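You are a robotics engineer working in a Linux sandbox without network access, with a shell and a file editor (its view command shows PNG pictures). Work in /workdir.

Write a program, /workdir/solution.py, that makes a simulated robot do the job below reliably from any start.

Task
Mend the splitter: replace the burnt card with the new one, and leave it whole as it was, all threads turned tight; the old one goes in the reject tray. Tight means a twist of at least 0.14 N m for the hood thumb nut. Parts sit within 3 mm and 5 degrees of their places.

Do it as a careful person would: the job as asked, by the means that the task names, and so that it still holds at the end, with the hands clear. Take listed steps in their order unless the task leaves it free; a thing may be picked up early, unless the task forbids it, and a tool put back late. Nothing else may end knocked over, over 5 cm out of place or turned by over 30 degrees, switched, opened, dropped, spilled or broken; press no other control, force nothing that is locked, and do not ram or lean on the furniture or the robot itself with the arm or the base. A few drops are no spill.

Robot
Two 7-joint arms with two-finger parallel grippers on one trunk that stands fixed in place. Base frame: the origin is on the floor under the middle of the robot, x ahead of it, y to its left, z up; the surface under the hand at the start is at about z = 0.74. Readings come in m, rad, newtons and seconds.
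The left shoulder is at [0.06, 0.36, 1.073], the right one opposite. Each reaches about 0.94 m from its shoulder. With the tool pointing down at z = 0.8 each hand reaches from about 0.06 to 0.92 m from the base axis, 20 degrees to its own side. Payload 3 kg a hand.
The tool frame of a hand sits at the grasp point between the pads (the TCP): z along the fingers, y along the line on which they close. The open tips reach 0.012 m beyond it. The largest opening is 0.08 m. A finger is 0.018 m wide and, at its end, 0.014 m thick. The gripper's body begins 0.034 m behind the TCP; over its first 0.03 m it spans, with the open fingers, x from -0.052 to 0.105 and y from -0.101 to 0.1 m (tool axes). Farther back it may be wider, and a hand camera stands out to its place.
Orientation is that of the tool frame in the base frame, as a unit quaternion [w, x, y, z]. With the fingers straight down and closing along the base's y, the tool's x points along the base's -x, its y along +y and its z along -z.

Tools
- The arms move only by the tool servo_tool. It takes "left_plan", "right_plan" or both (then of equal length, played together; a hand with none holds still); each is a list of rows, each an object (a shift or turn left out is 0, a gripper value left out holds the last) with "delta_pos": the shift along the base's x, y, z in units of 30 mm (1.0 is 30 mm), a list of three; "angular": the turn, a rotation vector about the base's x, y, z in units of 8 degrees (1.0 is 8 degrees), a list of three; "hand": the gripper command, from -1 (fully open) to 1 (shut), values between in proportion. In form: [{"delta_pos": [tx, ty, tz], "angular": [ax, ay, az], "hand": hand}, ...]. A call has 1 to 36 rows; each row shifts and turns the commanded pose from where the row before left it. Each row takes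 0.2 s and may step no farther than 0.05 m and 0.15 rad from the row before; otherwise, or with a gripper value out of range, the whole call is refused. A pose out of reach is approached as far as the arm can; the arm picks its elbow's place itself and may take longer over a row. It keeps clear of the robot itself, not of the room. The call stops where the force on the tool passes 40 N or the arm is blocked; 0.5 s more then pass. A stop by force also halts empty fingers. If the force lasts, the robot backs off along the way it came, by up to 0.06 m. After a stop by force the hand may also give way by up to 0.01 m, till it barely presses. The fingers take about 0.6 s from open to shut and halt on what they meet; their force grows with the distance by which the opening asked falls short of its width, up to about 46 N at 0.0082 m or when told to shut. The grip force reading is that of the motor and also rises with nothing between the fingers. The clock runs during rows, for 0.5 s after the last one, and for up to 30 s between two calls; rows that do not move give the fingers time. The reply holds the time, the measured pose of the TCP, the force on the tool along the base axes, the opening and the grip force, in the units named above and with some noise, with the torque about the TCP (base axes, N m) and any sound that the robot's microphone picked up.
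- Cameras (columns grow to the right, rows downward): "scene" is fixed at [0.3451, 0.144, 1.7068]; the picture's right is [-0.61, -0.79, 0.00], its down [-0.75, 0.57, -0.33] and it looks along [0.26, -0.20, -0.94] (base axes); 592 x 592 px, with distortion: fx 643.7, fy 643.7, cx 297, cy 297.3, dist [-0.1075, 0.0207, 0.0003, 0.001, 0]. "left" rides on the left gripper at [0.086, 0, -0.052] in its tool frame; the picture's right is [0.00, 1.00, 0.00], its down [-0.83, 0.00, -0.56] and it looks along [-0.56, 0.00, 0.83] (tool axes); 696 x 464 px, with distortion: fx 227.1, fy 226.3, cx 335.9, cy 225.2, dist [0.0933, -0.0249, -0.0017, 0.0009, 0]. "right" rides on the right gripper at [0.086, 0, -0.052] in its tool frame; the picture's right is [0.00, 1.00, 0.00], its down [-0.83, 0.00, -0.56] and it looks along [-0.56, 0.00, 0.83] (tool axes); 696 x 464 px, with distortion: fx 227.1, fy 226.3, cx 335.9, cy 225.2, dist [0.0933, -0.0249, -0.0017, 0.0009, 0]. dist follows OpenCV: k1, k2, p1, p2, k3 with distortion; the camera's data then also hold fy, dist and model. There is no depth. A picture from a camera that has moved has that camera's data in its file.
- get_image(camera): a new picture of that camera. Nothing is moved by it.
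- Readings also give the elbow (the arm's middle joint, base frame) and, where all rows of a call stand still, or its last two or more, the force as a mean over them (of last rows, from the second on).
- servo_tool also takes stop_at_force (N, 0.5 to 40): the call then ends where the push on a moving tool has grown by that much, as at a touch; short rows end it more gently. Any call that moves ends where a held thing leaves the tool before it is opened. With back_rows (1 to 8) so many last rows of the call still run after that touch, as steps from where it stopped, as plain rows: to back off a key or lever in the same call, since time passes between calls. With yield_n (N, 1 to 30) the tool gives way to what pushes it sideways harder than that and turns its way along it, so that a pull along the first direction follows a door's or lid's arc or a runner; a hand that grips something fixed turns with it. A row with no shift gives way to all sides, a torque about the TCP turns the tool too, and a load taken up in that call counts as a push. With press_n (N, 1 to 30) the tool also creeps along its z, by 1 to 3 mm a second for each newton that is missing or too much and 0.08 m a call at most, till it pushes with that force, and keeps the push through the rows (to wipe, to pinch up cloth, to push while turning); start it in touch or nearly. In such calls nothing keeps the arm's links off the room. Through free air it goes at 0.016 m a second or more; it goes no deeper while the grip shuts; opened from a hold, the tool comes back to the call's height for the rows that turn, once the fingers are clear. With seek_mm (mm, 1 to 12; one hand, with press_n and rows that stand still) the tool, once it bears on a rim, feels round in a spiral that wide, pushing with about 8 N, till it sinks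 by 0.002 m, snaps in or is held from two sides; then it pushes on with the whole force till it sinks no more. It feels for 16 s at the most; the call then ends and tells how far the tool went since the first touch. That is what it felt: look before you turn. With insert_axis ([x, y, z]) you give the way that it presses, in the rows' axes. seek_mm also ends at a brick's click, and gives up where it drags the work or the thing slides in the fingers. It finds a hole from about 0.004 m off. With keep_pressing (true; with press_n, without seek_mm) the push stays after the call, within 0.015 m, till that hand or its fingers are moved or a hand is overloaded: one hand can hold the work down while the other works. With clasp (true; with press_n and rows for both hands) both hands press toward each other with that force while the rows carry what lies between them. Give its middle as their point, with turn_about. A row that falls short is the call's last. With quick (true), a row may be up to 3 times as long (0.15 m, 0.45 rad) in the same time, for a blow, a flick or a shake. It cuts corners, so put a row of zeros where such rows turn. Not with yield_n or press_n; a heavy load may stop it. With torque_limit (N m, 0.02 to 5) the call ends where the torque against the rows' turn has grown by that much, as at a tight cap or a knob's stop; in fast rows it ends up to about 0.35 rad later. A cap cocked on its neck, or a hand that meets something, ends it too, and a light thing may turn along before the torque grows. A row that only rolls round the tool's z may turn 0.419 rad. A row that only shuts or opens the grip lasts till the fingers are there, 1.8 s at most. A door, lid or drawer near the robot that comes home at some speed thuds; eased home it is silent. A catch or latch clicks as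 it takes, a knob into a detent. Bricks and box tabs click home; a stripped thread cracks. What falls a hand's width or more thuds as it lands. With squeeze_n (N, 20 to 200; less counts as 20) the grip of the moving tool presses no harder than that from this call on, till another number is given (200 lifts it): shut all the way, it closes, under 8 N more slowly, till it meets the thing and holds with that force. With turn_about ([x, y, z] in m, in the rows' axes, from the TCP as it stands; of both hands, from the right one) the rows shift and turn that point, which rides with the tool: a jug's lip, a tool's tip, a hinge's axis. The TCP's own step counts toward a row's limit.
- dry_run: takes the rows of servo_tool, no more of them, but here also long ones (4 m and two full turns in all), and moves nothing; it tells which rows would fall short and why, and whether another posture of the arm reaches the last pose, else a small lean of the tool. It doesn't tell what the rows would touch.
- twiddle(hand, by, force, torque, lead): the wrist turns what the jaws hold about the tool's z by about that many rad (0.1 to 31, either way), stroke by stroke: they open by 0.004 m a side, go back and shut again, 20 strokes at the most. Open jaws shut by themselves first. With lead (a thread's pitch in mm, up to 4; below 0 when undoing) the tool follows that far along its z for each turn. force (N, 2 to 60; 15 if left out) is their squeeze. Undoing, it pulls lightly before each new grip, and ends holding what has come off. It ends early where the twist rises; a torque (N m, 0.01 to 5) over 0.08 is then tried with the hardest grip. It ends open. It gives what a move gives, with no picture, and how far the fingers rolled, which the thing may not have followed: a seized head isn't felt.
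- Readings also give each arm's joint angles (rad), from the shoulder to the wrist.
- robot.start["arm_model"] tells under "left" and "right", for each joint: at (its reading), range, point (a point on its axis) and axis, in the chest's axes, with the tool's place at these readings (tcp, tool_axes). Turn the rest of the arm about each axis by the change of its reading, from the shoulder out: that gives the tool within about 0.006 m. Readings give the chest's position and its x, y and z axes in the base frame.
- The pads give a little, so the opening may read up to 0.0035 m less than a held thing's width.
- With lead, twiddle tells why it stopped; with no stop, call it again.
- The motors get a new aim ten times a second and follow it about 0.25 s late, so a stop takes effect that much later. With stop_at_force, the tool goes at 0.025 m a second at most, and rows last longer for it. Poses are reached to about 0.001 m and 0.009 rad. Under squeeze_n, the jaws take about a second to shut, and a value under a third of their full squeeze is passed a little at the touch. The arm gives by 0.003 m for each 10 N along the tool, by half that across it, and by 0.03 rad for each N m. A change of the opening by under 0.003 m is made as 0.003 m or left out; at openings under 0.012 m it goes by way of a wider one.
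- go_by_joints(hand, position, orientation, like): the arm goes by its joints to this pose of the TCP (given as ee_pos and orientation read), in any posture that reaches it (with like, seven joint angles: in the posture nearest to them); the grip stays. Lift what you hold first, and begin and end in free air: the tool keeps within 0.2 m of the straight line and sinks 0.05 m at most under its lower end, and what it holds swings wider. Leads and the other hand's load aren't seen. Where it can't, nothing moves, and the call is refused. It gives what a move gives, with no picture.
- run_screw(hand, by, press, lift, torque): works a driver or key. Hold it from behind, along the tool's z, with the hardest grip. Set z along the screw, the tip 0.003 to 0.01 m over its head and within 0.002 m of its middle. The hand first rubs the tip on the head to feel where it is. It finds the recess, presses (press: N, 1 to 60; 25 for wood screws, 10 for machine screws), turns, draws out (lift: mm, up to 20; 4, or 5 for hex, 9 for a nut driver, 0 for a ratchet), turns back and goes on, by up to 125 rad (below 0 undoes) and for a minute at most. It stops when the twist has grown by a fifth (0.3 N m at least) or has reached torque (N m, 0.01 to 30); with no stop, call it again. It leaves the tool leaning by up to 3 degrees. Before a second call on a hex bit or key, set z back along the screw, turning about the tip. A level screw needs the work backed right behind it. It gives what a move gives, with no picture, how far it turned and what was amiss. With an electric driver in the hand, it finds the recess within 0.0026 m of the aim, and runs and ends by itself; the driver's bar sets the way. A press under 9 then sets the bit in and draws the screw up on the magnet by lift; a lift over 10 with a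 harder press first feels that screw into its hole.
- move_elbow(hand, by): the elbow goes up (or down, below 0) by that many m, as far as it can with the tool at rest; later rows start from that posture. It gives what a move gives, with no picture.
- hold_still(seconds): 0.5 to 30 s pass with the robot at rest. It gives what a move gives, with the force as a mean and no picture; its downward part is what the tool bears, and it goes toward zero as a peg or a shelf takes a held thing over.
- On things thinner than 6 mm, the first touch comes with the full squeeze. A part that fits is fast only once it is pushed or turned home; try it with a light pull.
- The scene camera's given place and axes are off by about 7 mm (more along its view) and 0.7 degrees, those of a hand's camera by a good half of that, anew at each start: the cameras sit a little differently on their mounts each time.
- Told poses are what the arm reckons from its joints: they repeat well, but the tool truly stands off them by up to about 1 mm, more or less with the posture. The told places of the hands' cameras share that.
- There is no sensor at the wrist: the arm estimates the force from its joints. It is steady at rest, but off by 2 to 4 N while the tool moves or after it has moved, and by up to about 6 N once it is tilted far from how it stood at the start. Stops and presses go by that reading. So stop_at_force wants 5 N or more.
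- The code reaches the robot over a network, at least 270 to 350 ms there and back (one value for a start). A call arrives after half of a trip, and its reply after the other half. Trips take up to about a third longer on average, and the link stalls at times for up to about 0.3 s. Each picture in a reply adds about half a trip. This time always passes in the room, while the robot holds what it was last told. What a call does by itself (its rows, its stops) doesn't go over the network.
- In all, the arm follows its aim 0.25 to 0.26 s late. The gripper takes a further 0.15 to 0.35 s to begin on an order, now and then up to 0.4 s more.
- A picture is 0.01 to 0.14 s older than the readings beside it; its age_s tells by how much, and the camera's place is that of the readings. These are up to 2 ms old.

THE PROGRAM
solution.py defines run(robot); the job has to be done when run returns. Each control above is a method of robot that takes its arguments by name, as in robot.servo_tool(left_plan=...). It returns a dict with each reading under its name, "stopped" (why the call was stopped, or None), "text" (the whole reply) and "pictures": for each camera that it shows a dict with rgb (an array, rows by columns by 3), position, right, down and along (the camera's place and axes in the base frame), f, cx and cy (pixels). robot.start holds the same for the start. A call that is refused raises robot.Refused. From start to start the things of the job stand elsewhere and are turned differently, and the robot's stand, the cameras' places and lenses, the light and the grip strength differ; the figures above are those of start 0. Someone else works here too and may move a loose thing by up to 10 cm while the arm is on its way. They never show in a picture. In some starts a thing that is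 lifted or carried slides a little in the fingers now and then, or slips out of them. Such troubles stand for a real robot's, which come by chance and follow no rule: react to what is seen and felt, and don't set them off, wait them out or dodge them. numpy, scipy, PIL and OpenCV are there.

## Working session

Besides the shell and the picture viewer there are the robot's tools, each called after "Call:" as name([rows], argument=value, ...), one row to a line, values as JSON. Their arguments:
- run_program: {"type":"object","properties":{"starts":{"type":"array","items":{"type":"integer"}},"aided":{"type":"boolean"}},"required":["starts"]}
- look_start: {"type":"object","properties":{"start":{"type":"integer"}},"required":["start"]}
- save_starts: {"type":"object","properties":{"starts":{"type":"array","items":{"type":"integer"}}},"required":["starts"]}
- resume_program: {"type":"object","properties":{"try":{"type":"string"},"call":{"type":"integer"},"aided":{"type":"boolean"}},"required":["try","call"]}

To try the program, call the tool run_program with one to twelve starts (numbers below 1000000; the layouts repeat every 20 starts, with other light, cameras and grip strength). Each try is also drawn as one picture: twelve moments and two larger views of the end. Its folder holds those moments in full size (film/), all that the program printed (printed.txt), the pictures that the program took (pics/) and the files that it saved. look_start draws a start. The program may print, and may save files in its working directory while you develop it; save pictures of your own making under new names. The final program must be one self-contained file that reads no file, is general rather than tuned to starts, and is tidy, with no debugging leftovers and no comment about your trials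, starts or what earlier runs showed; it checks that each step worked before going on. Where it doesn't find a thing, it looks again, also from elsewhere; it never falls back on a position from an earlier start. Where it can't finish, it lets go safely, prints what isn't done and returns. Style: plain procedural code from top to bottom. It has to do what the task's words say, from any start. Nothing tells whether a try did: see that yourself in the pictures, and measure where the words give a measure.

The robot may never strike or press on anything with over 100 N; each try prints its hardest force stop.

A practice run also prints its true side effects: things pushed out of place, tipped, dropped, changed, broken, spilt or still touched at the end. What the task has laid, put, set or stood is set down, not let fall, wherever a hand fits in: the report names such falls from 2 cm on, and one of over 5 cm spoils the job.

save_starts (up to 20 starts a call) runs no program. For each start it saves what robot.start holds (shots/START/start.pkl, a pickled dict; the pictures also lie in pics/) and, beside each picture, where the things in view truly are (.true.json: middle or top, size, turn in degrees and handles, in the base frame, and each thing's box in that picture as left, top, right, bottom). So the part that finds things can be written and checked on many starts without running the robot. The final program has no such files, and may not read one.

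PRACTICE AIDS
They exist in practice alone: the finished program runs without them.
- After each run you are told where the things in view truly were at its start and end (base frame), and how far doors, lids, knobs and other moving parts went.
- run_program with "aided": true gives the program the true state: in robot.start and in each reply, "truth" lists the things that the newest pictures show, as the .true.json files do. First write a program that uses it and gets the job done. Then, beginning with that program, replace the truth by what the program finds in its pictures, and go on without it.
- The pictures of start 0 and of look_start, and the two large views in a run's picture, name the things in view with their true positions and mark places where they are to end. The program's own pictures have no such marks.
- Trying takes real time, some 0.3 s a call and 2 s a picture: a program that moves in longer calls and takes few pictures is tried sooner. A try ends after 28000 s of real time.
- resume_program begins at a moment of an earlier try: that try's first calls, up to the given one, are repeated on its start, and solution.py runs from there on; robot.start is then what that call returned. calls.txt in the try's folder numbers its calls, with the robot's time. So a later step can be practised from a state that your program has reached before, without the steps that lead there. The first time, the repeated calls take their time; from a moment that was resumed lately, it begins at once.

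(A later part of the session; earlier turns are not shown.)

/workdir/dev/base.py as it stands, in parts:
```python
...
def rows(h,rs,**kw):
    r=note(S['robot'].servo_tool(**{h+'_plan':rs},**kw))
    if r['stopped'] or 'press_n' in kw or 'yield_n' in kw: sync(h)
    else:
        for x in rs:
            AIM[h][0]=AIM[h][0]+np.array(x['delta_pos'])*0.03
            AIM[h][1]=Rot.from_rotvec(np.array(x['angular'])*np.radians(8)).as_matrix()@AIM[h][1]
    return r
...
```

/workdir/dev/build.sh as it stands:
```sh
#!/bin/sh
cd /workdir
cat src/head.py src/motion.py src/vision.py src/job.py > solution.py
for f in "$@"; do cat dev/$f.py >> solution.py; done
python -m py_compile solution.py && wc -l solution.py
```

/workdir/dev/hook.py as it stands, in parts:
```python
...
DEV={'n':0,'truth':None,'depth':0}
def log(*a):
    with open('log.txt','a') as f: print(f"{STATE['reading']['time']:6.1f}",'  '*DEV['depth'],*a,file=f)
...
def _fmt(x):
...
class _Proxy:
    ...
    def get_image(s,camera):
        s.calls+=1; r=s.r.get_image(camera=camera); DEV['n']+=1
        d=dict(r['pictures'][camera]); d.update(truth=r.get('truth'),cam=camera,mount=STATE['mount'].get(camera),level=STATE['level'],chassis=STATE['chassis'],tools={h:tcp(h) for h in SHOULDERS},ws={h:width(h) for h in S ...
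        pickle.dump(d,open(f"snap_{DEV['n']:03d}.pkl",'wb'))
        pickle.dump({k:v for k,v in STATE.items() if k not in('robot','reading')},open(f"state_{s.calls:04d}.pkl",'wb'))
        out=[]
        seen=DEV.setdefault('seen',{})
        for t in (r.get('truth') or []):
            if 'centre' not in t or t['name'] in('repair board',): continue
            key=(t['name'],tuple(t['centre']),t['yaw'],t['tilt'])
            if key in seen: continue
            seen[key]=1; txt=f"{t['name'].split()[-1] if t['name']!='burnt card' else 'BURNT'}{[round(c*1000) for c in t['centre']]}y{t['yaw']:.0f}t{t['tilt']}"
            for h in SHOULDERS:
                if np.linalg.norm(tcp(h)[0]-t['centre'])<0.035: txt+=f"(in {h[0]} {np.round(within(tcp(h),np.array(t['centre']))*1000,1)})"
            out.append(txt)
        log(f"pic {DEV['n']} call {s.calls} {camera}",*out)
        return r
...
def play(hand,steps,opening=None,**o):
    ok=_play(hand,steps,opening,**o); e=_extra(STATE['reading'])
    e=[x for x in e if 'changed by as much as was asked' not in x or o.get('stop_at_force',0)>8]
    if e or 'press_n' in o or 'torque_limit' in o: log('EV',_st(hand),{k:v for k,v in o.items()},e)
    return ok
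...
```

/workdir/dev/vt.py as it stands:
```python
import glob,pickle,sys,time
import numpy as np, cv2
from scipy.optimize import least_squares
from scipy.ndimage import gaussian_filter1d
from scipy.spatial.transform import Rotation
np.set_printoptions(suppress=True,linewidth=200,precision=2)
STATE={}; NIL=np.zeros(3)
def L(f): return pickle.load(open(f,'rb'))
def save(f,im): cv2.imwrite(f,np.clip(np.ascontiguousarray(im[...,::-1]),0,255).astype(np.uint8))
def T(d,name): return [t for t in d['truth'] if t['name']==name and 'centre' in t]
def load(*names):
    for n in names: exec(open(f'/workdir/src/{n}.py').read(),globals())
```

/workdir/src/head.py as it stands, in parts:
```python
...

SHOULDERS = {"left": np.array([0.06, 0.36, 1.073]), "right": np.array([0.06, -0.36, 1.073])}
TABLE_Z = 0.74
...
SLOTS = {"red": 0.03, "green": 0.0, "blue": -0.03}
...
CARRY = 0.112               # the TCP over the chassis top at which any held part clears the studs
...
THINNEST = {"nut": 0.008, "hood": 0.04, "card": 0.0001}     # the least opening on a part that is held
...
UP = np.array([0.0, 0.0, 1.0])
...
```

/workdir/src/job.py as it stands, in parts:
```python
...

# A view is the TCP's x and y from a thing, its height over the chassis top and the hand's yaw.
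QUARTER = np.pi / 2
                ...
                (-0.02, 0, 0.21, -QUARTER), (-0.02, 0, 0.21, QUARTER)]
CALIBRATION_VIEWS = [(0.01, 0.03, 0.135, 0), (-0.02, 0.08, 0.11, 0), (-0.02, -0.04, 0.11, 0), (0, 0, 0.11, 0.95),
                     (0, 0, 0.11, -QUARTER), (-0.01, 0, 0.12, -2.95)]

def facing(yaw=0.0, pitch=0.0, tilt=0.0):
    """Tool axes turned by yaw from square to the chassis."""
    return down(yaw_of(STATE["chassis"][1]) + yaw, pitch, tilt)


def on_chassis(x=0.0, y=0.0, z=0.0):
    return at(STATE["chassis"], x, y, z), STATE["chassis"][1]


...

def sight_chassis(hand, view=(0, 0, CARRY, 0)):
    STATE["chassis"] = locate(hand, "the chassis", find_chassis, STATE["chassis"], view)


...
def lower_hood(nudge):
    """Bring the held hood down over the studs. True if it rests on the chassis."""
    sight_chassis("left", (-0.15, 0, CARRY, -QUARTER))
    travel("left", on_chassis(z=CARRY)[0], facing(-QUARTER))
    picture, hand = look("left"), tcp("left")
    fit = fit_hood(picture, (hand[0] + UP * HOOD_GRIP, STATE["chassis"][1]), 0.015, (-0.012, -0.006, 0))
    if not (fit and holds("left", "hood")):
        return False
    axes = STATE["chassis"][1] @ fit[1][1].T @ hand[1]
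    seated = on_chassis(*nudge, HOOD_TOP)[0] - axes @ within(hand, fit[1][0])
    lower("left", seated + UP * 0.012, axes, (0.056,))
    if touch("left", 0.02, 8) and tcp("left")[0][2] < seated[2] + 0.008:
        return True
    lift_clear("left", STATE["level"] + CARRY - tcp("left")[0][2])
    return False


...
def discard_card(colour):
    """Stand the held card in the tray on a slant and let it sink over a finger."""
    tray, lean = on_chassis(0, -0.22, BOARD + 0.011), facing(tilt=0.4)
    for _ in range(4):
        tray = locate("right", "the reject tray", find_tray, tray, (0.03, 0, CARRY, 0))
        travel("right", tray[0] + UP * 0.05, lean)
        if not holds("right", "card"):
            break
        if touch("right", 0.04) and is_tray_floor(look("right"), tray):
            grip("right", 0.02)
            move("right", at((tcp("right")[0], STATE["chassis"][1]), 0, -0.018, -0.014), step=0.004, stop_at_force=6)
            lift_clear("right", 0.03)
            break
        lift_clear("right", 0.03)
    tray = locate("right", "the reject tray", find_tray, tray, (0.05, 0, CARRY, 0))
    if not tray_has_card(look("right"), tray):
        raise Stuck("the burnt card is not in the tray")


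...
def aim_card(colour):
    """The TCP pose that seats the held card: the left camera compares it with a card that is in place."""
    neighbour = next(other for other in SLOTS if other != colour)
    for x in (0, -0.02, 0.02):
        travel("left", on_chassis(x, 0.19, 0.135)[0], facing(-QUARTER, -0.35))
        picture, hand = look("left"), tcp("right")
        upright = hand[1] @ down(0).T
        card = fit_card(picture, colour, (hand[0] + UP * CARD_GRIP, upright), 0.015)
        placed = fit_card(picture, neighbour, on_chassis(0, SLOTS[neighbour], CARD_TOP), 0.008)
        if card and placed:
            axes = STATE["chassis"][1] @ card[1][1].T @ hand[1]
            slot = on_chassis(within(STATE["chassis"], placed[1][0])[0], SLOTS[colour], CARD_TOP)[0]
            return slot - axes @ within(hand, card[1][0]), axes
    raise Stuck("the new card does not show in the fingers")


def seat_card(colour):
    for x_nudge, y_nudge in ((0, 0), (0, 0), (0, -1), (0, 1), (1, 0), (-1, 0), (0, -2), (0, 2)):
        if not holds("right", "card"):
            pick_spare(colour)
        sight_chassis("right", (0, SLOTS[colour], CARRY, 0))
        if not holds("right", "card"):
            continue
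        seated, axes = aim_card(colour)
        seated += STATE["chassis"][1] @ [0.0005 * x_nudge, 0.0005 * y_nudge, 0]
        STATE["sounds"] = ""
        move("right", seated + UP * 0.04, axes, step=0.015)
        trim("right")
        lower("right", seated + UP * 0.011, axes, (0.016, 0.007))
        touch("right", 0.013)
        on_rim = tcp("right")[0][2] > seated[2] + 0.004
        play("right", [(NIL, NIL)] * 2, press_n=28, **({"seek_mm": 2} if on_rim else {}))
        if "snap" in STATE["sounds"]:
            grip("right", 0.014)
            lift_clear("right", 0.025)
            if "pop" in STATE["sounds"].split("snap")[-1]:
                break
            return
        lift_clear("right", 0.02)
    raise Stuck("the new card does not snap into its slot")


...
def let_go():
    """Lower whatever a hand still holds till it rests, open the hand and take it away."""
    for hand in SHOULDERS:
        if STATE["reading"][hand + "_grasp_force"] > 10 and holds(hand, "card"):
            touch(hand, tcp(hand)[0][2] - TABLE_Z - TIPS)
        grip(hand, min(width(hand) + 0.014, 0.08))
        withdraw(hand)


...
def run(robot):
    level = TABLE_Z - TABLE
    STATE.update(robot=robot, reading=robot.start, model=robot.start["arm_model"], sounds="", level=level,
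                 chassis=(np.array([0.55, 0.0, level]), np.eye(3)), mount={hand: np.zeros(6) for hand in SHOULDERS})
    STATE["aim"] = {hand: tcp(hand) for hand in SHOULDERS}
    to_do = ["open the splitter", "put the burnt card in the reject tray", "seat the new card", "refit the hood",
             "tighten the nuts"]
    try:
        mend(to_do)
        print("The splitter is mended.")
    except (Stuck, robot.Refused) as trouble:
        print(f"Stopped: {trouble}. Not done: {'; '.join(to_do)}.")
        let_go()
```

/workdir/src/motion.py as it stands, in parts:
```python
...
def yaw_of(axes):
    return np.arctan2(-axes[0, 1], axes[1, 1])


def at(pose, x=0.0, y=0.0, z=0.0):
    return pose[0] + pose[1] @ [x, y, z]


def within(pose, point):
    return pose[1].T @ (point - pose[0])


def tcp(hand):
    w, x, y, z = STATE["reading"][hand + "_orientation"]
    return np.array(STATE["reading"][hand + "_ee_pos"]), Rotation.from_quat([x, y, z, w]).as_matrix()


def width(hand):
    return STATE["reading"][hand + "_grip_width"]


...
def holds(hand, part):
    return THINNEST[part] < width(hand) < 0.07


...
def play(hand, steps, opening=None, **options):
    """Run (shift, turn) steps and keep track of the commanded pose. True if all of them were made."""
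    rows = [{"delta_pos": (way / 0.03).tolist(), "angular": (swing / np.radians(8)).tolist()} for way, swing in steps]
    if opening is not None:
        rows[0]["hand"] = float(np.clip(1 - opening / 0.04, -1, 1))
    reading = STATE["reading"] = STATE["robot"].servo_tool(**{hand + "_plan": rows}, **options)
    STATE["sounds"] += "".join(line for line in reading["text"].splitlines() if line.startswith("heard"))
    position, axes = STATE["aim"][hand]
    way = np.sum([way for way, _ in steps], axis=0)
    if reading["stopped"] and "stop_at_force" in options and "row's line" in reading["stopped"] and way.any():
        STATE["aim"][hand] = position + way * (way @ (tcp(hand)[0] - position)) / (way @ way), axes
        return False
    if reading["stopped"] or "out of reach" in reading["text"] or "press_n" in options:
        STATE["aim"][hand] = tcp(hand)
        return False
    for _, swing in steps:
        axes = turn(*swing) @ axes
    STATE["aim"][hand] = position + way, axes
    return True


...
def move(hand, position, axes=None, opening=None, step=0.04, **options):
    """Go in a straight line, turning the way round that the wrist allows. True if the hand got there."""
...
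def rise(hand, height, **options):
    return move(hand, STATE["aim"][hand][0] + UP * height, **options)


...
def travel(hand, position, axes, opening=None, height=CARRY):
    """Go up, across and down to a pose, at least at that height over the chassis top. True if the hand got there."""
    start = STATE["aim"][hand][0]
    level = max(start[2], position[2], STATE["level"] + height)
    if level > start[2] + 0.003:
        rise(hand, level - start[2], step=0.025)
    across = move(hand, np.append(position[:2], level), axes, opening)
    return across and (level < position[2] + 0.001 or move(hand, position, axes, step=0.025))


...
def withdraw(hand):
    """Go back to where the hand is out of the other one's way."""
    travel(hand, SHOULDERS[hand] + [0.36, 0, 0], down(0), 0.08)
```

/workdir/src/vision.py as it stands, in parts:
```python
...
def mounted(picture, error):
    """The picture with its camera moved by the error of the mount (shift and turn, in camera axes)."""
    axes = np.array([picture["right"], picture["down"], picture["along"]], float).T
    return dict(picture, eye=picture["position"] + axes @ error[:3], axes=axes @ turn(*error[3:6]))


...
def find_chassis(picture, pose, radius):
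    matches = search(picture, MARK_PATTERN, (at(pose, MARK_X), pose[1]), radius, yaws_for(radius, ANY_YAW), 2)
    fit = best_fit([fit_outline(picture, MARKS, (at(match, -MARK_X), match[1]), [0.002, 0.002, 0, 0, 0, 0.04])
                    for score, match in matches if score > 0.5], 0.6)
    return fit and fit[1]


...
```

View /workdir/tmp/m.png

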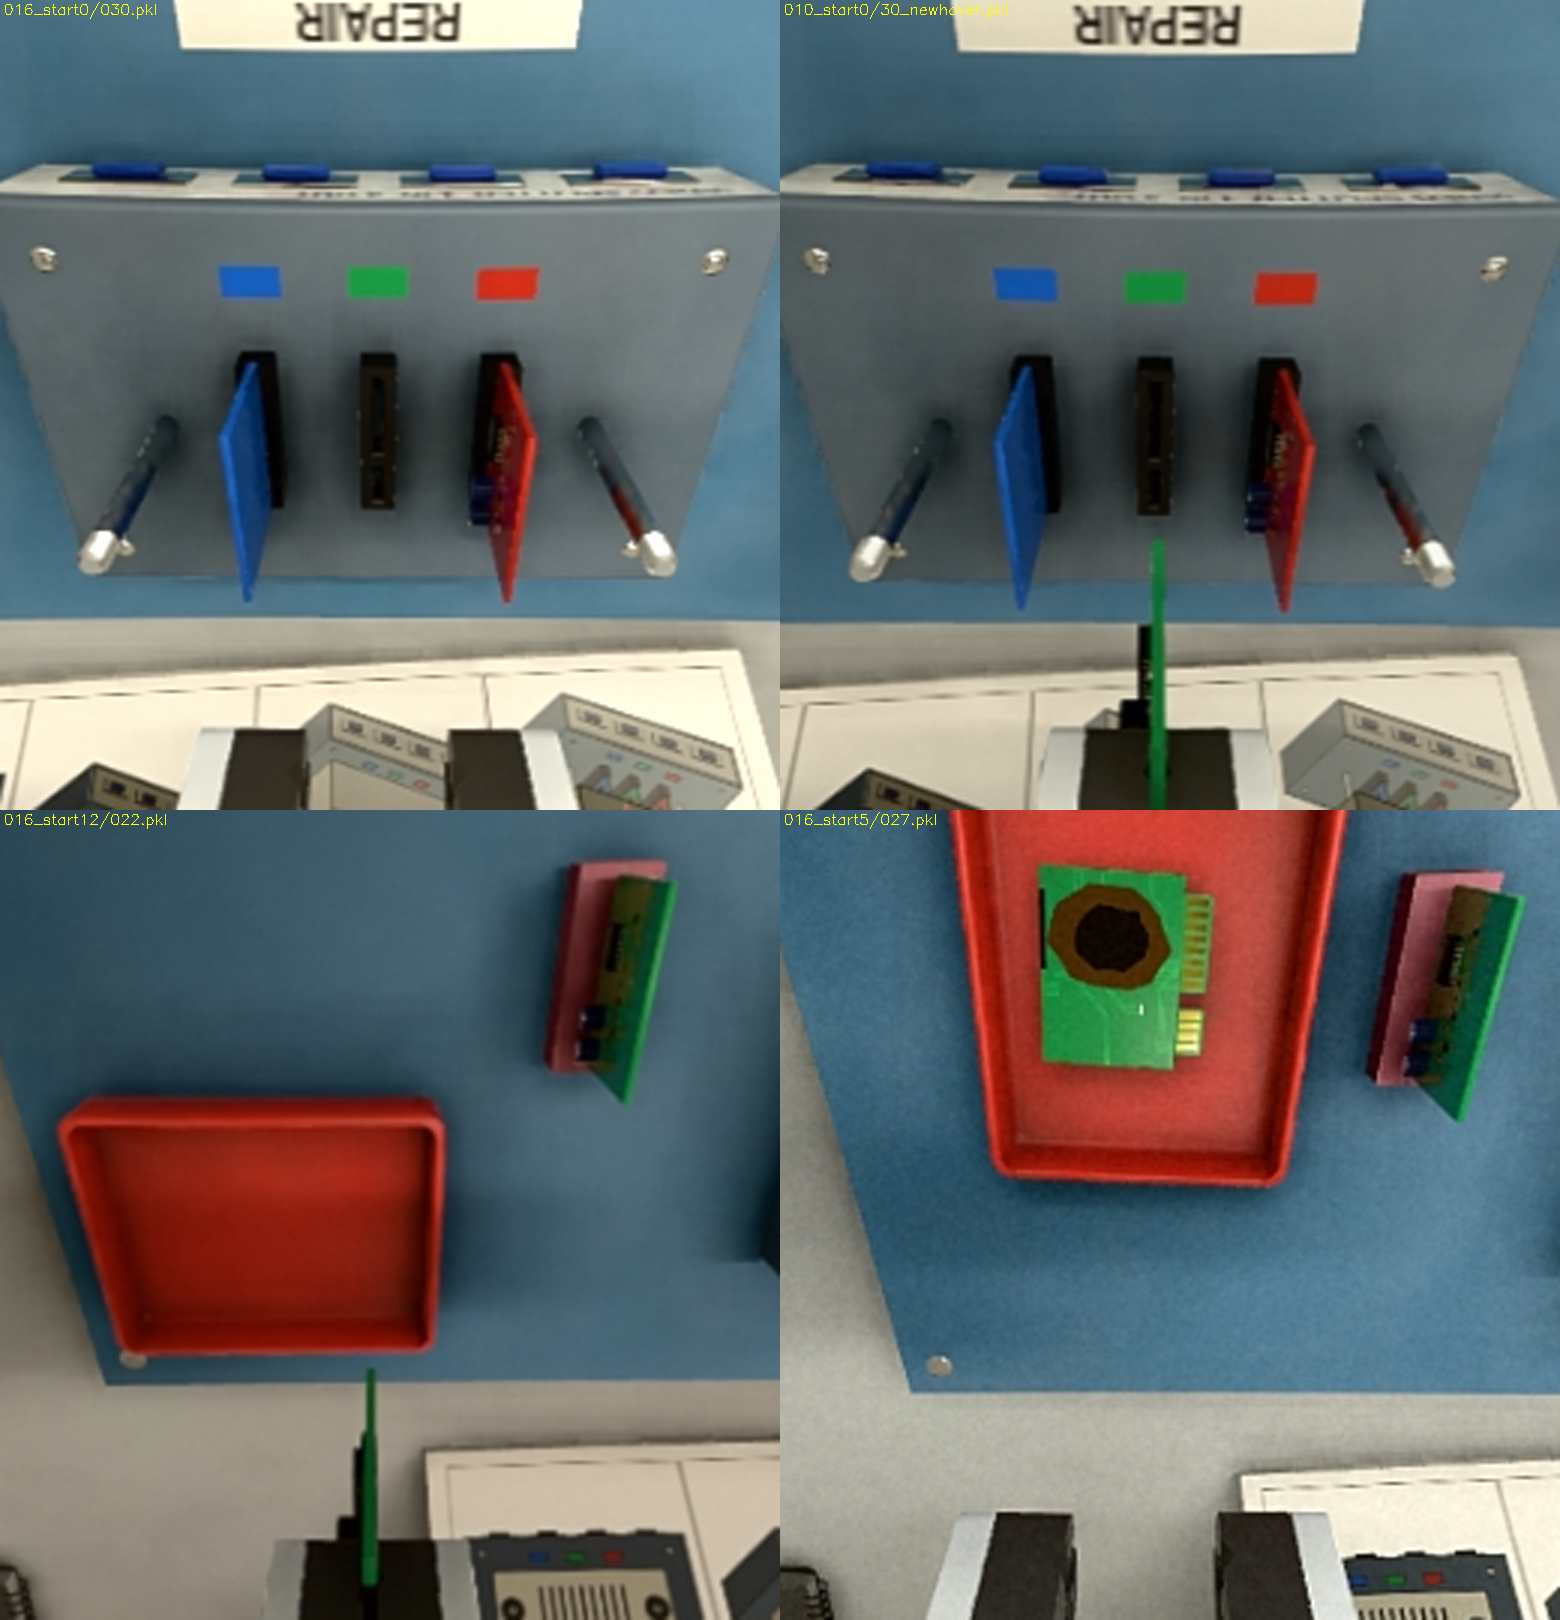

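```bash
cd /workdir && cat > tmp/c.py <<'E'
exec(open('dev/vt.py').read()); load('head','motion','vision')
for s in (0,12,5,17):
    fs=sorted(glob.glob(f'runs/016_start{s}/snap_*.pkl')); D=[L(f) for f in fs]
    mounts={h:[d['mount'] for d in D if d['cam']==h][-1] for h in SHOULDERS}
    ref={'left':D[8]['chassis'],'right':D[15]['chassis']}
    STATE['level']=D[8]['level']
    for i in list(range(2,8))+list(range(9,15)):
        d=D[i]; h=d['cam']; p=mounted(d,mounts[h]); p['rgb']=p['rgb'].astype(np.float32)
        c=find_chassis(p,ref[h],0.02)
        print(s,i+1,h,round(np.degrees(yaw_of(d['tools'][h][1]))),None if c is None else (within(ref[h],c[0])*1000,round(np.degrees(yaw_of(c[1])-yaw_of(ref[h][1])),2)))
E
python tmp/c.py
```

```text
0 3 left 0 (array([0.13, 0.13, 0.  ]), np.float64(0.23))
0 4 left 0 (array([ 0.12, -0.23,  0.  ]), np.float64(-0.14))
0 5 left 0 (array([ 0.07, -0.09, -0.  ]), np.float64(-0.15))
0 6 left 54 (array([ 0.2 , -0.03, -0.  ]), np.float64(-0.03))
0 7 left -90 None
0 8 left -169 None
0 10 right 0 (array([0.13, 0.12, 0.  ]), np.float64(0.2))
0 11 right 0 (array([ 0.17, -0.02, -0.  ]), np.float64(0.06))
0 12 right 0 (array([0.15, 0.03, 0.  ]), np.float64(0.12))
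0 13 right -54 (array([-0.01, -0.25,  0.  ]), np.float64(-0.02))
0 14 right 90 None
0 15 right 169 None
12 3 left 0 (array([-0.22,  0.3 ,  0.  ]), np.float64(0.31))
12 4 left 0 (array([ 0.14, -0.25,  0.  ]), np.float64(-0.07))
12 5 left 0 (array([-0.06, -0.06,  0.  ]), np.float64(0.04))
12 6 left 54 (array([-0.09, -0.25,  0.  ]), np.float64(-0.01))
12 7 left -90 None
12 8 left -169 None
12 10 right 0 (array([ 0.15, -0.09,  0.  ]), np.float64(0.01))
12 11 right 0 (array([-0.08, -0.03, -0.  ]), np.float64(-0.0))
12 12 right 0 (array([ 0.02, -0.22,  0.  ]), np.float64(-0.04))
12 13 right -54 (array([-0.03, -0.14,  0.  ]), np.float64(-0.02))
12 14 right 90 None
12 15 right 169 None
5 3 left 0 (array([-0.14, -0.12, -0.  ]), np.float64(-0.03))
5 4 left 0 (array([0.14, 0.08, 0.  ]), np.float64(0.18))
5 5 left 0 (array([ 0.1 , -0.11,  0.  ]), np.float64(-0.04))
5 6 left 54 (array([-0.04, -0.04,  0.  ]), np.float64(-0.0))
5 7 left -90 None
5 8 left -169 None
5 10 right 0 (array([0.27, 0.07, 0.  ]), np.float64(-0.09))
5 11 right 0 (array([-0.09, -0.2 ,  0.  ]), np.float64(-0.19))
5 12 right 0 (array([0.24, 0.21, 0.  ]), np.float64(0.36))
5 13 right -54 (array([ 0.02, -0.24,  0.  ]), np.float64(-0.01))
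5 14 right 90 None
5 15 right 169 None
17 3 left 0 (array([ 0.07, -0.26, -0.  ]), np.float64(-0.03))
17 4 left 0 (array([-0.11, -0.23,  0.  ]), np.float64(-0.01))
17 5 left 0 (array([0.08, 0.05, 0.  ]), np.float64(0.01))
17 6 left 54 (array([-0.04,  0.12, -0.  ]), np.float64(0.02))
17 7 left -90 (array([-1.92,  0.91, -0.  ]), np.float64(0.0))
17 8 left -169 None
17 10 right 0 (array([ 0.3 , -0.02, -0.  ]), np.float64(0.14))
17 11 right 0 (array([ 0.12,  0.16, -0.  ]), np.float64(0.09))
17 12 right 0 (array([-0.1, -0.1, -0. ]), np.float64(0.03))
17 13 right -55 (array([ 0.18, -0.16,  0.  ]), np.float64(-0.03))
17 14 right 90 None
17 15 right 169 None
```

```bash
cd /workdir && python - <<'E'
def sub(p,*pairs):
    s=open(p).read()
    for a,b in pairs:
        assert s.count(a)==1,(p,a,s.count(a)); s=s.replace(a,b)
    open(p,'w').write(s)
sub('src/head.py',('''SHOULDERS = {"left": np.array([0.06, 0.36, 1.073]), "right": np.array([0.06, -0.36, 1.073])}''','''REST = {"left": np.array([0.42, 0.34, 1.07]), "right": np.array([0.42, -0.27, 1.07])}'''))
sub('src/motion.py',
('''    return THINNEST[part] < width(hand) < 0.07''','''    return STATE["shut"][hand] and width(hand) > THINNEST[part]'''),
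('''        rows[0]["hand"] = float(np.clip(1 - opening / 0.04, -1, 1))
''','''        rows[0]["hand"] = float(np.clip(1 - opening / 0.04, -1, 1))
        STATE["shut"][hand] = opening == 0
'''),
('''    start = STATE["aim"][hand][0]
    level = max(start[2], position[2], STATE["level"] + height)
    if level > start[2] + 0.003:
        rise(hand, level - start[2], step=0.025)
    across = move(hand, np.append(position[:2], level), axes, opening)
    return across and (level < position[2] + 0.001 or move(hand, position, axes, step=0.025))
''','''    level = STATE["level"] + height
    if STATE["aim"][hand][0][2] < level - 0.003:
        rise(hand, level - STATE["aim"][hand][0][2], step=0.025)
    across = move(hand, np.append(position[:2], max(position[2], level)), axes, opening)
    return across and (position[2] > level - 0.001 or move(hand, position, axes, step=0.025))
'''),
('SHOULDERS[hand] + [0.36, 0, 0]','REST[hand]'))
sub('src/job.py',
('''CALIBRATION_VIEWS = [(0.01, 0.03, 0.135, 0), (-0.02, 0.08, 0.11, 0), (-0.02, -0.04, 0.11, 0), (0, 0, 0.11, 0.95),
                     (0, 0, 0.11, -QUARTER), (-0.01, 0, 0.12, -2.95)]''','''CALIBRATION_VIEWS = [(0.01, 0.03, 0.135, 0.15), (-0.02, 0.08, 0.11, -0.15), (-0.02, -0.04, 0.11, 0.2), (0, 0, 0.11, 0.95),
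                     (0, 0, 0.11, -1.35), (-0.01, 0, 0.12, -2.85)]'''),
('''# A view is the TCP's x and y from a thing, its height over the chassis top and the hand's yaw.''','''# A view is the TCP's x and y from a thing, its height over the chassis top and the hand's yaw. Edges measure
# best where they cross the pixel rows on a slant, hence the odd yaws.'''),
('view=(0, 0, CARRY, 0)):','view=(0, 0, CARRY, 0.35)):'),
('(-0.15, 0, CARRY, -QUARTER)','(-0.15, 0, CARRY, -1.3)'),
('''facing(tilt=0.4)''','''facing(QUARTER, tilt=-0.4)'''),
('''        travel("right", tray[0] + UP * 0.05, lean)''','''        travel("right", at(tray, 0.004, 0, 0.05), lean)'''),
('''at((tcp("right")[0], STATE["chassis"][1]), 0, -0.018, -0.014)''','''at((tcp("right")[0], tray[1]), -0.018, 0, -0.014)'''),
('''(0, SLOTS[colour], CARRY, 0))
        if not holds("right", "card"):
            continue
''','''(0, SLOTS[colour], CARRY, 0.35))
        move("right", on_chassis(0, SLOTS[colour], CARRY)[0], facing())
        if not holds("right", "card"):
            continue
'''),
('''    for x in (0, -0.02, 0.02):
        travel("left", on_chassis(x, 0.19, 0.135)[0], facing(-QUARTER, -0.35))''','''    for slant in (0.2, -0.2, 0):
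        travel("left", on_chassis(0.1 * slant, 0.19, 0.135)[0], facing(slant - QUARTER, -0.35))'''),
('''    for hand in SHOULDERS:
        if STATE["reading"][hand + "_grasp_force"] > 10 and holds(hand, "card"):''','''    for hand in REST:
        if holds(hand, "card"):'''),
('''mount={hand: np.zeros(6) for hand in SHOULDERS})
    STATE["aim"] = {hand: tcp(hand) for hand in SHOULDERS}''','''mount={hand: np.zeros(6) for hand in REST})
    STATE.update(aim={hand: tcp(hand) for hand in REST}, shut={hand: False for hand in REST})'''),
)
s=open('dev/hook.py').read().replace('SHOULDERS','REST')
s=s.replace('''    if e or 'press_n' in o''','''    e=[x for x in e if not x.startswith('hardest press')]
    el=STATE['reading'][hand+'_elbow']
    if abs(el[1])>0.41 or el[2]<1.2: log('ELBOW',hand,el,_fmt(tcp(hand)))
    if e or 'press_n' in o''')
s=s.replace('''log(f"pic {DEV['n']} call {s.calls} {camera}",*out)''','''log(f"pic {DEV['n']} call {s.calls} {camera}",STATE['reading'].get(camera+'_elbow',''),*out)''')
open('dev/hook.py','w').write(s)
E
cat > dev/sub.py <<'E'
def sub(p,*pairs):
    p='/workdir/'+p; s=open(p).read()
    for a,b in pairs:
        assert s.count(a)==1,(p,a,s.count(a)); s=s.replace(a,b)
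    open(p,'w').write(s)
E
dev/build.sh hook; grep -n SHOULDERS solution.py
```

```text
1025 solution.py
```

Call:
run_program(starts=[0,1,2,4,5,6,12,13,14,15,17,19], aided=true)

```text
start 0: the program ran to its end; ended at 593 s after 292 calls; force stops 0; side effects: none; picture: runs/017_start0/film.png
truly, at the start (base frame, m): card hood middle [0.615, 0.07, 0.821], turned -90.0 degrees; card middle [0.58, -0.093, 0.777], turned -90.0 degrees; hood thumb nut middle [0.615, 0.126, 0.852], turned -90.0 degrees; hood thumb nut middle [0.615, 0.014, 0.852], turned -90.0 degrees; reject tray top [0.655, -0.185, 0.755], turned -90.0 degrees; splitter chassis middle [0.613, 0.07, 0.802], turned -90.0 degrees; reject tray middle [0.655, -0.185, 0.762], turned -90.0 degrees; repair board middle [0.625, 0.07, 0.751], turned -90.0 degrees
truly, at the end (base frame, m): card hood middle [0.594, 0.067, 0.84], turned 90.0 degrees; card middle [0.616, 0.037, 0.819], turned -90.0 degrees; hood thumb nut middle [0.555, 0.239, 0.756], turned 91.0 degrees; hood thumb nut middle [0.557, 0.309, 0.756], turned 92.0 degrees; burnt card middle [0.66, -0.185, 0.759], turned -179.0 degrees; reject tray top [0.656, -0.185, 0.755], turned -90.0 degrees; reject tray middle [0.656, -0.185, 0.762], turned -90.0 degrees; splitter chassis middle [0.614, 0.07, 0.802], turned -90.0 degrees
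Stopped: the chassis is not to be found. Not done: refit the hood; tighten the nuts.

start 1: the program ran to its end; ended at 575 s after 298 calls; force stops 0; side effects: none; picture: runs/017_start1/film.png
truly, at the start (base frame, m): card hood middle [0.665, 0.12, 0.821], turned -90.0 degrees; card middle [0.63, -0.043, 0.777], turned -90.0 degrees; hood thumb nut middle [0.665, 0.176, 0.852], turned -90.0 degrees; hood thumb nut middle [0.665, 0.064, 0.852], turned -90.0 degrees; reject tray top [0.627, -0.141, 0.755], turned -129.0 degrees; reject tray middle [0.627, -0.141, 0.762], turned -129.0 degrees; splitter chassis middle [0.663, 0.12, 0.802], turned -90.0 degrees; repair board middle [0.675, 0.12, 0.751], turned -90.0 degrees
truly, at the end (base frame, m): card hood middle [0.684, 0.361, 0.777], turned -90.0 degrees; card middle [0.665, 0.147, 0.819], turned -90.0 degrees; card middle [0.665, 0.117, 0.819], turned -90.0 degrees; card middle [0.665, 0.087, 0.819], turned -90.0 degrees; hood thumb nut middle [0.606, 0.29, 0.756], turned 81.0 degrees; hood thumb nut middle [0.606, 0.36, 0.756], turned 87.0 degrees; burnt card middle [0.633, -0.141, 0.759], turned -176.0 degrees; reject tray top [0.627, -0.14, 0.755], turned -129.0 degrees; reject tray middle [0.627, -0.14, 0.762], turned -129.0 degrees; splitter chassis middle [0.663, 0.12, 0.802], turned -90.0 degrees
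Stopped: the hood is not to be found. Not done: refit the hood; tighten the nuts.

start 2: the program ran to its end; ended at 562 s after 291 calls; force stops 0; side effects: none; picture: runs/017_start2/film.png
truly, at the start (base frame, m): card hood middle [0.615, 0.12, 0.821], turned -90.0 degrees; card middle [0.58, -0.043, 0.777], turned -90.0 degrees; hood thumb nut middle [0.615, 0.176, 0.852], turned -90.0 degrees; hood thumb nut middle [0.615, 0.064, 0.852], turned -90.0 degrees; reject tray top [0.655, -0.135, 0.755], turned -90.0 degrees; splitter chassis middle [0.613, 0.12, 0.802], turned -90.0 degrees; repair board middle [0.625, 0.12, 0.751], turned -90.0 degrees; reject tray middle [0.655, -0.135, 0.762], turned -90.0 degrees; splitter leaflet middle [0.861, 0.069, 0.873], turned -93.0 degrees
truly, at the end (base frame, m): card hood middle [0.594, 0.12, 0.84], turned 90.0 degrees; card middle [0.615, 0.088, 0.819], turned -90.0 degrees; hood thumb nut middle [0.556, 0.292, 0.756], turned 80.0 degrees; hood thumb nut middle [0.555, 0.36, 0.756], turned 87.0 degrees; burnt card middle [0.661, -0.134, 0.759], turned -179.0 degrees; reject tray top [0.656, -0.134, 0.755], turned -90.0 degrees; reject tray middle [0.656, -0.134, 0.762], turned -90.0 degrees; splitter chassis middle [0.613, 0.12, 0.802], turned -90.0 degrees; repair board middle [0.625, 0.121, 0.751], turned -90.0 degrees
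Stopped: the chassis is not to be found. Not done: refit the hood; tighten the nuts.

start 4: the program ran to its end; ended at 583 s after 291 calls; force stops 0; side effects: none; picture: runs/017_start4/film.png
truly, at the start (base frame, m): card hood middle [0.615, 0.12, 0.821], turned -90.0 degrees; card middle [0.58, -0.043, 0.777], turned -90.0 degrees; hood thumb nut middle [0.615, 0.176, 0.852], turned -90.0 degrees; hood thumb nut middle [0.615, 0.064, 0.852], turned -90.0 degrees; reject tray top [0.572, -0.122, 0.755], turned -157.0 degrees; reject tray middle [0.572, -0.122, 0.762], turned -157.0 degrees; splitter chassis middle [0.613, 0.12, 0.802], turned -90.0 degrees; repair board middle [0.625, 0.12, 0.751], turned -90.0 degrees; splitter leaflet middle [0.866, 0.146, 0.873], turned -89.0 degrees
truly, at the end (base frame, m): card hood middle [0.594, 0.121, 0.84], turned 90.0 degrees; card middle [0.616, 0.088, 0.819], turned -90.0 degrees; hood thumb nut middle [0.557, 0.29, 0.756], turned 84.0 degrees; hood thumb nut middle [0.557, 0.361, 0.756], turned 92.0 degrees; burnt card middle [0.577, -0.123, 0.759], turned -177.0 degrees; reject tray top [0.573, -0.122, 0.755], turned -157.0 degrees; reject tray middle [0.573, -0.122, 0.762], turned -157.0 degrees; splitter chassis middle [0.614, 0.12, 0.802], turned -90.0 degrees; repair board middle [0.625, 0.12, 0.751], turned -90.0 degrees
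Stopped: the chassis is not to be found. Not done: refit the hood; tighten the nuts.

start 5: the program ran to its end; ended at 639 s after 339 calls; force stops 0; side effects: none; picture: runs/017_start5/film.png
truly, at the start (base frame, m): card hood middle [0.615, 0.07, 0.821], turned -90.0 degrees; card middle [0.58, -0.093, 0.777], turned -90.0 degrees; hood thumb nut middle [0.615, 0.126, 0.852], turned -90.0 degrees; hood thumb nut middle [0.615, 0.014, 0.852], turned -90.0 degrees; reject tray top [0.574, -0.162, 0.755], turned 178.0 degrees; reject tray middle [0.574, -0.162, 0.762], turned 178.0 degrees; splitter chassis middle [0.613, 0.07, 0.802], turned -90.0 degrees; repair board middle [0.625, 0.07, 0.751], turned -90.0 degrees; splitter leaflet middle [0.862, 0.094, 0.873], turned -85.0 degrees
truly, at the end (base frame, m): card hood middle [0.594, 0.07, 0.84], turned 90.0 degrees; card middle [0.615, 0.037, 0.819], turned -90.0 degrees; hood thumb nut middle [0.554, 0.24, 0.756], turned 90.0 degrees; hood thumb nut middle [0.555, 0.309, 0.756], turned 91.0 degrees; burnt card middle [0.58, -0.162, 0.759], turned -178.0 degrees; reject tray top [0.574, -0.162, 0.755], turned 178.0 degrees; reject tray middle [0.574, -0.162, 0.762], turned 178.0 degrees; splitter chassis middle [0.614, 0.07, 0.802], turned -90.0 degrees
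Stopped: the chassis is not to be found. Not done: refit the hood; tighten the nuts.

start 6: the program ran to its end; ended at 626 s after 314 calls; force stops 0; side effects: none; picture: runs/017_start6/film.png
truly, at the start (base frame, m): card hood middle [0.665, 0.12, 0.821], turned -90.0 degrees; card middle [0.63, -0.043, 0.777], turned -90.0 degrees; hood thumb nut middle [0.665, 0.176, 0.852], turned -90.0 degrees; hood thumb nut middle [0.665, 0.064, 0.852], turned -90.0 degrees; reject tray top [0.626, -0.135, 0.755], turned 177.0 degrees; reject tray middle [0.626, -0.135, 0.762], turned 177.0 degrees; splitter chassis middle [0.663, 0.12, 0.802], turned -90.0 degrees; repair board middle [0.675, 0.12, 0.751], turned -90.0 degrees
truly, at the end (base frame, m): card hood middle [0.643, 0.119, 0.84], turned 90.0 degrees; card middle [0.664, 0.087, 0.819], turned -90.0 degrees; hood thumb nut middle [0.605, 0.29, 0.756], turned 82.0 degrees; hood thumb nut middle [0.604, 0.36, 0.756], turned 79.0 degrees; burnt card middle [0.633, -0.135, 0.759], turned -178.0 degrees; reject tray top [0.626, -0.135, 0.755], turned 177.0 degrees; reject tray middle [0.626, -0.135, 0.762], turned 177.0 degrees; splitter chassis middle [0.663, 0.12, 0.802], turned -90.0 degrees
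Stopped: the chassis is not to be found. Not done: refit the hood; tighten the nuts.

start 12: the program ran to its end; ended at 595 s after 291 calls; force stops 1, the hardest at 40 N; side effects: none; picture: runs/017_start12/film.png
truly, at the start (base frame, m): card hood middle [0.715, 0.07, 0.821], turned -90.0 degrees; card middle [0.68, -0.093, 0.777], turned -90.0 degrees; hood thumb nut middle [0.715, 0.126, 0.852], turned -90.0 degrees; hood thumb nut middle [0.715, 0.014, 0.852], turned -90.0 degrees; reject tray top [0.755, -0.185, 0.755], turned -90.0 degrees; reject tray middle [0.755, -0.185, 0.762], turned -90.0 degrees; splitter chassis middle [0.713, 0.07, 0.802], turned -90.0 degrees; repair board middle [0.725, 0.07, 0.751], turned -90.0 degrees
truly, at the end (base frame, m): card hood middle [0.694, 0.069, 0.84], turned 90.0 degrees; hood thumb nut middle [0.656, 0.242, 0.756], turned 85.0 degrees; hood thumb nut middle [0.656, 0.31, 0.756], turned 93.0 degrees; burnt card middle [0.762, -0.186, 0.759], turned -179.0 degrees; reject tray top [0.756, -0.185, 0.755], turned -90.0 degrees
Stopped: the chassis is not to be found. Not done: refit the hood; tighten the nuts.

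start 13: the program ran to its end; ended at 656 s after 316 calls; force stops 0; side effects: none; picture: runs/017_start13/film.png
truly, at the start (base frame, m): card hood middle [0.615, 0.12, 0.821], turned -90.0 degrees; card middle [0.58, -0.043, 0.777], turned -90.0 degrees; hood thumb nut middle [0.615, 0.176, 0.852], turned -90.0 degrees; hood thumb nut middle [0.615, 0.064, 0.852], turned -90.0 degrees; reject tray top [0.575, -0.136, 0.755], turned 157.0 degrees; reject tray middle [0.575, -0.136, 0.762], turned 157.0 degrees; splitter chassis middle [0.613, 0.12, 0.802], turned -90.0 degrees; repair board middle [0.625, 0.12, 0.751], turned -90.0 degrees; splitter leaflet middle [0.867, 0.167, 0.873], turned -93.0 degrees
truly, at the end (base frame, m): card hood middle [0.574, 0.24, 0.777], turned 0.0 degrees; card middle [0.615, 0.147, 0.819], turned -90.0 degrees; card middle [0.615, 0.117, 0.819], turned -90.0 degrees; card middle [0.615, 0.087, 0.819], turned -90.0 degrees; hood thumb nut middle [0.555, 0.291, 0.756], turned 82.0 degrees; hood thumb nut middle [0.555, 0.359, 0.756], turned 88.0 degrees; burnt card middle [0.58, -0.137, 0.759], turned 180.0 degrees; reject tray top [0.575, -0.136, 0.755], turned 157.0 degrees; reject tray middle [0.575, -0.136, 0.762], turned 157.0 degrees; splitter chassis middle [0.613, 0.12, 0.802], turned -90.0 degrees; repair board middle [0.625, 0.12, 0.751], turned -90.0 degrees
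Stopped: the chassis is not to be found. Not done: refit the hood; tighten the nuts.

start 14: the program ran to its end; ended at 656 s after 340 calls; force stops 0; side effects: none; picture: runs/017_start14/film.png
truly, at the start (base frame, m): card hood middle [0.665, 0.07, 0.821], turned -90.0 degrees; card middle [0.63, -0.093, 0.777], turned -90.0 degrees; hood thumb nut middle [0.665, 0.126, 0.852], turned -90.0 degrees; hood thumb nut middle [0.665, 0.014, 0.852], turned -90.0 degrees; reject tray top [0.683, -0.168, 0.755], turned 16.0 degrees; reject tray middle [0.683, -0.168, 0.762], turned 16.0 degrees; splitter chassis middle [0.663, 0.07, 0.802], turned -90.0 degrees; repair board middle [0.675, 0.07, 0.751], turned -90.0 degrees
truly, at the end (base frame, m): card hood middle [0.643, 0.07, 0.84], turned 89.0 degrees; hood thumb nut middle [0.604, 0.24, 0.756], turned 85.0 degrees; hood thumb nut middle [0.605, 0.31, 0.756], turned 96.0 degrees; burnt card middle [0.688, -0.167, 0.759], turned -179.0 degrees; reject tray top [0.684, -0.167, 0.755], turned 16.0 degrees; reject tray middle [0.684, -0.167, 0.762], turned 16.0 degrees
Stopped: the chassis is not to be found. Not done: refit the hood; tighten the nuts.

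start 15: the program ran to its end; ended at 574 s after 295 calls; force stops 0; side effects: none; picture: runs/017_start15/film.png
truly, at the start (base frame, m): card hood middle [0.615, 0.12, 0.821], turned -90.0 degrees; card middle [0.58, -0.043, 0.777], turned -90.0 degrees; hood thumb nut middle [0.615, 0.176, 0.852], turned -90.0 degrees; hood thumb nut middle [0.615, 0.064, 0.852], turned -90.0 degrees; reject tray top [0.538, -0.127, 0.755], turned 81.0 degrees; reject tray middle [0.538, -0.127, 0.762], turned 81.0 degrees; splitter chassis middle [0.613, 0.12, 0.802], turned -90.0 degrees; repair board middle [0.625, 0.12, 0.751], turned -90.0 degrees; splitter leaflet middle [0.866, 0.118, 0.873], turned -91.0 degrees
truly, at the end (base frame, m): card hood middle [0.594, 0.121, 0.84], turned 90.0 degrees; hood thumb nut middle [0.556, 0.291, 0.756], turned 85.0 degrees; hood thumb nut middle [0.554, 0.36, 0.756], turned 89.0 degrees; burnt card middle [0.543, -0.127, 0.759], turned 178.0 degrees; reject tray top [0.538, -0.126, 0.755], turned 81.0 degrees; reject tray middle [0.538, -0.126, 0.762], turned 81.0 degrees; splitter chassis middle [0.613, 0.121, 0.802], turned -90.0 degrees; repair board middle [0.625, 0.121, 0.751], turned -90.0 degrees
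Stopped: the chassis is not to be found. Not done: refit the hood; tighten the nuts.

start 17: the program ran to its end; ended at 646 s after 341 calls; force stops 0; side effects: none; picture: runs/017_start17/film.png
truly, at the start (base frame, m): card hood middle [0.665, 0.07, 0.821], turned -90.0 degrees; card middle [0.63, -0.093, 0.777], turned -90.0 degrees; hood thumb nut middle [0.665, 0.126, 0.852], turned -90.0 degrees; hood thumb nut middle [0.665, 0.014, 0.852], turned -90.0 degrees; reject tray top [0.598, -0.163, 0.755], turned 179.0 degrees; reject tray middle [0.598, -0.163, 0.762], turned 179.0 degrees; splitter chassis middle [0.663, 0.07, 0.802], turned -90.0 degrees; repair board middle [0.675, 0.07, 0.751], turned -90.0 degrees; splitter leaflet middle [0.918, 0.097, 0.873], turned -95.0 degrees
truly, at the end (base frame, m): card hood middle [0.643, 0.067, 0.84], turned 90.0 degrees; hood thumb nut middle [0.606, 0.239, 0.756], turned 84.0 degrees; hood thumb nut middle [0.606, 0.309, 0.756], turned 92.0 degrees; burnt card middle [0.603, -0.163, 0.759], turned -179.0 degrees; reject tray top [0.599, -0.163, 0.755], turned 179.0 degrees; reject tray middle [0.599, -0.163, 0.762], turned 179.0 degrees
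Stopped: the chassis is not to be found. Not done: refit the hood; tighten the nuts.

start 19: the program ran to its end; ended at 583 s after 292 calls; force stops 0; side effects: none; picture: runs/017_start19/film.png
truly, at the start (base frame, m): card hood middle [0.615, 0.12, 0.821], turned -90.0 degrees; card middle [0.58, -0.043, 0.777], turned -90.0 degrees; hood thumb nut middle [0.615, 0.176, 0.852], turned -90.0 degrees; hood thumb nut middle [0.615, 0.064, 0.852], turned -90.0 degrees; reject tray top [0.553, -0.129, 0.755], turned 111.0 degrees; splitter chassis middle [0.613, 0.12, 0.802], turned -90.0 degrees; reject tray middle [0.553, -0.129, 0.762], turned 111.0 degrees; repair board middle [0.625, 0.12, 0.751], turned -90.0 degrees
truly, at the end (base frame, m): card hood middle [0.593, 0.119, 0.84], turned 90.0 degrees; hood thumb nut middle [0.555, 0.289, 0.756], turned 85.0 degrees; hood thumb nut middle [0.553, 0.359, 0.756], turned 93.0 degrees; burnt card middle [0.556, -0.129, 0.759], turned -176.0 degrees; reject tray top [0.553, -0.129, 0.755], turned 111.0 degrees; reject tray middle [0.553, -0.129, 0.762], turned 111.0 degrees; splitter chassis middle [0.613, 0.12, 0.802], turned -90.0 degrees; repair board middle [0.625, 0.12, 0.751], turned -90.0 degrees
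Stopped: the chassis is not to be found. Not done: refit the hood; tighten the nuts.
```

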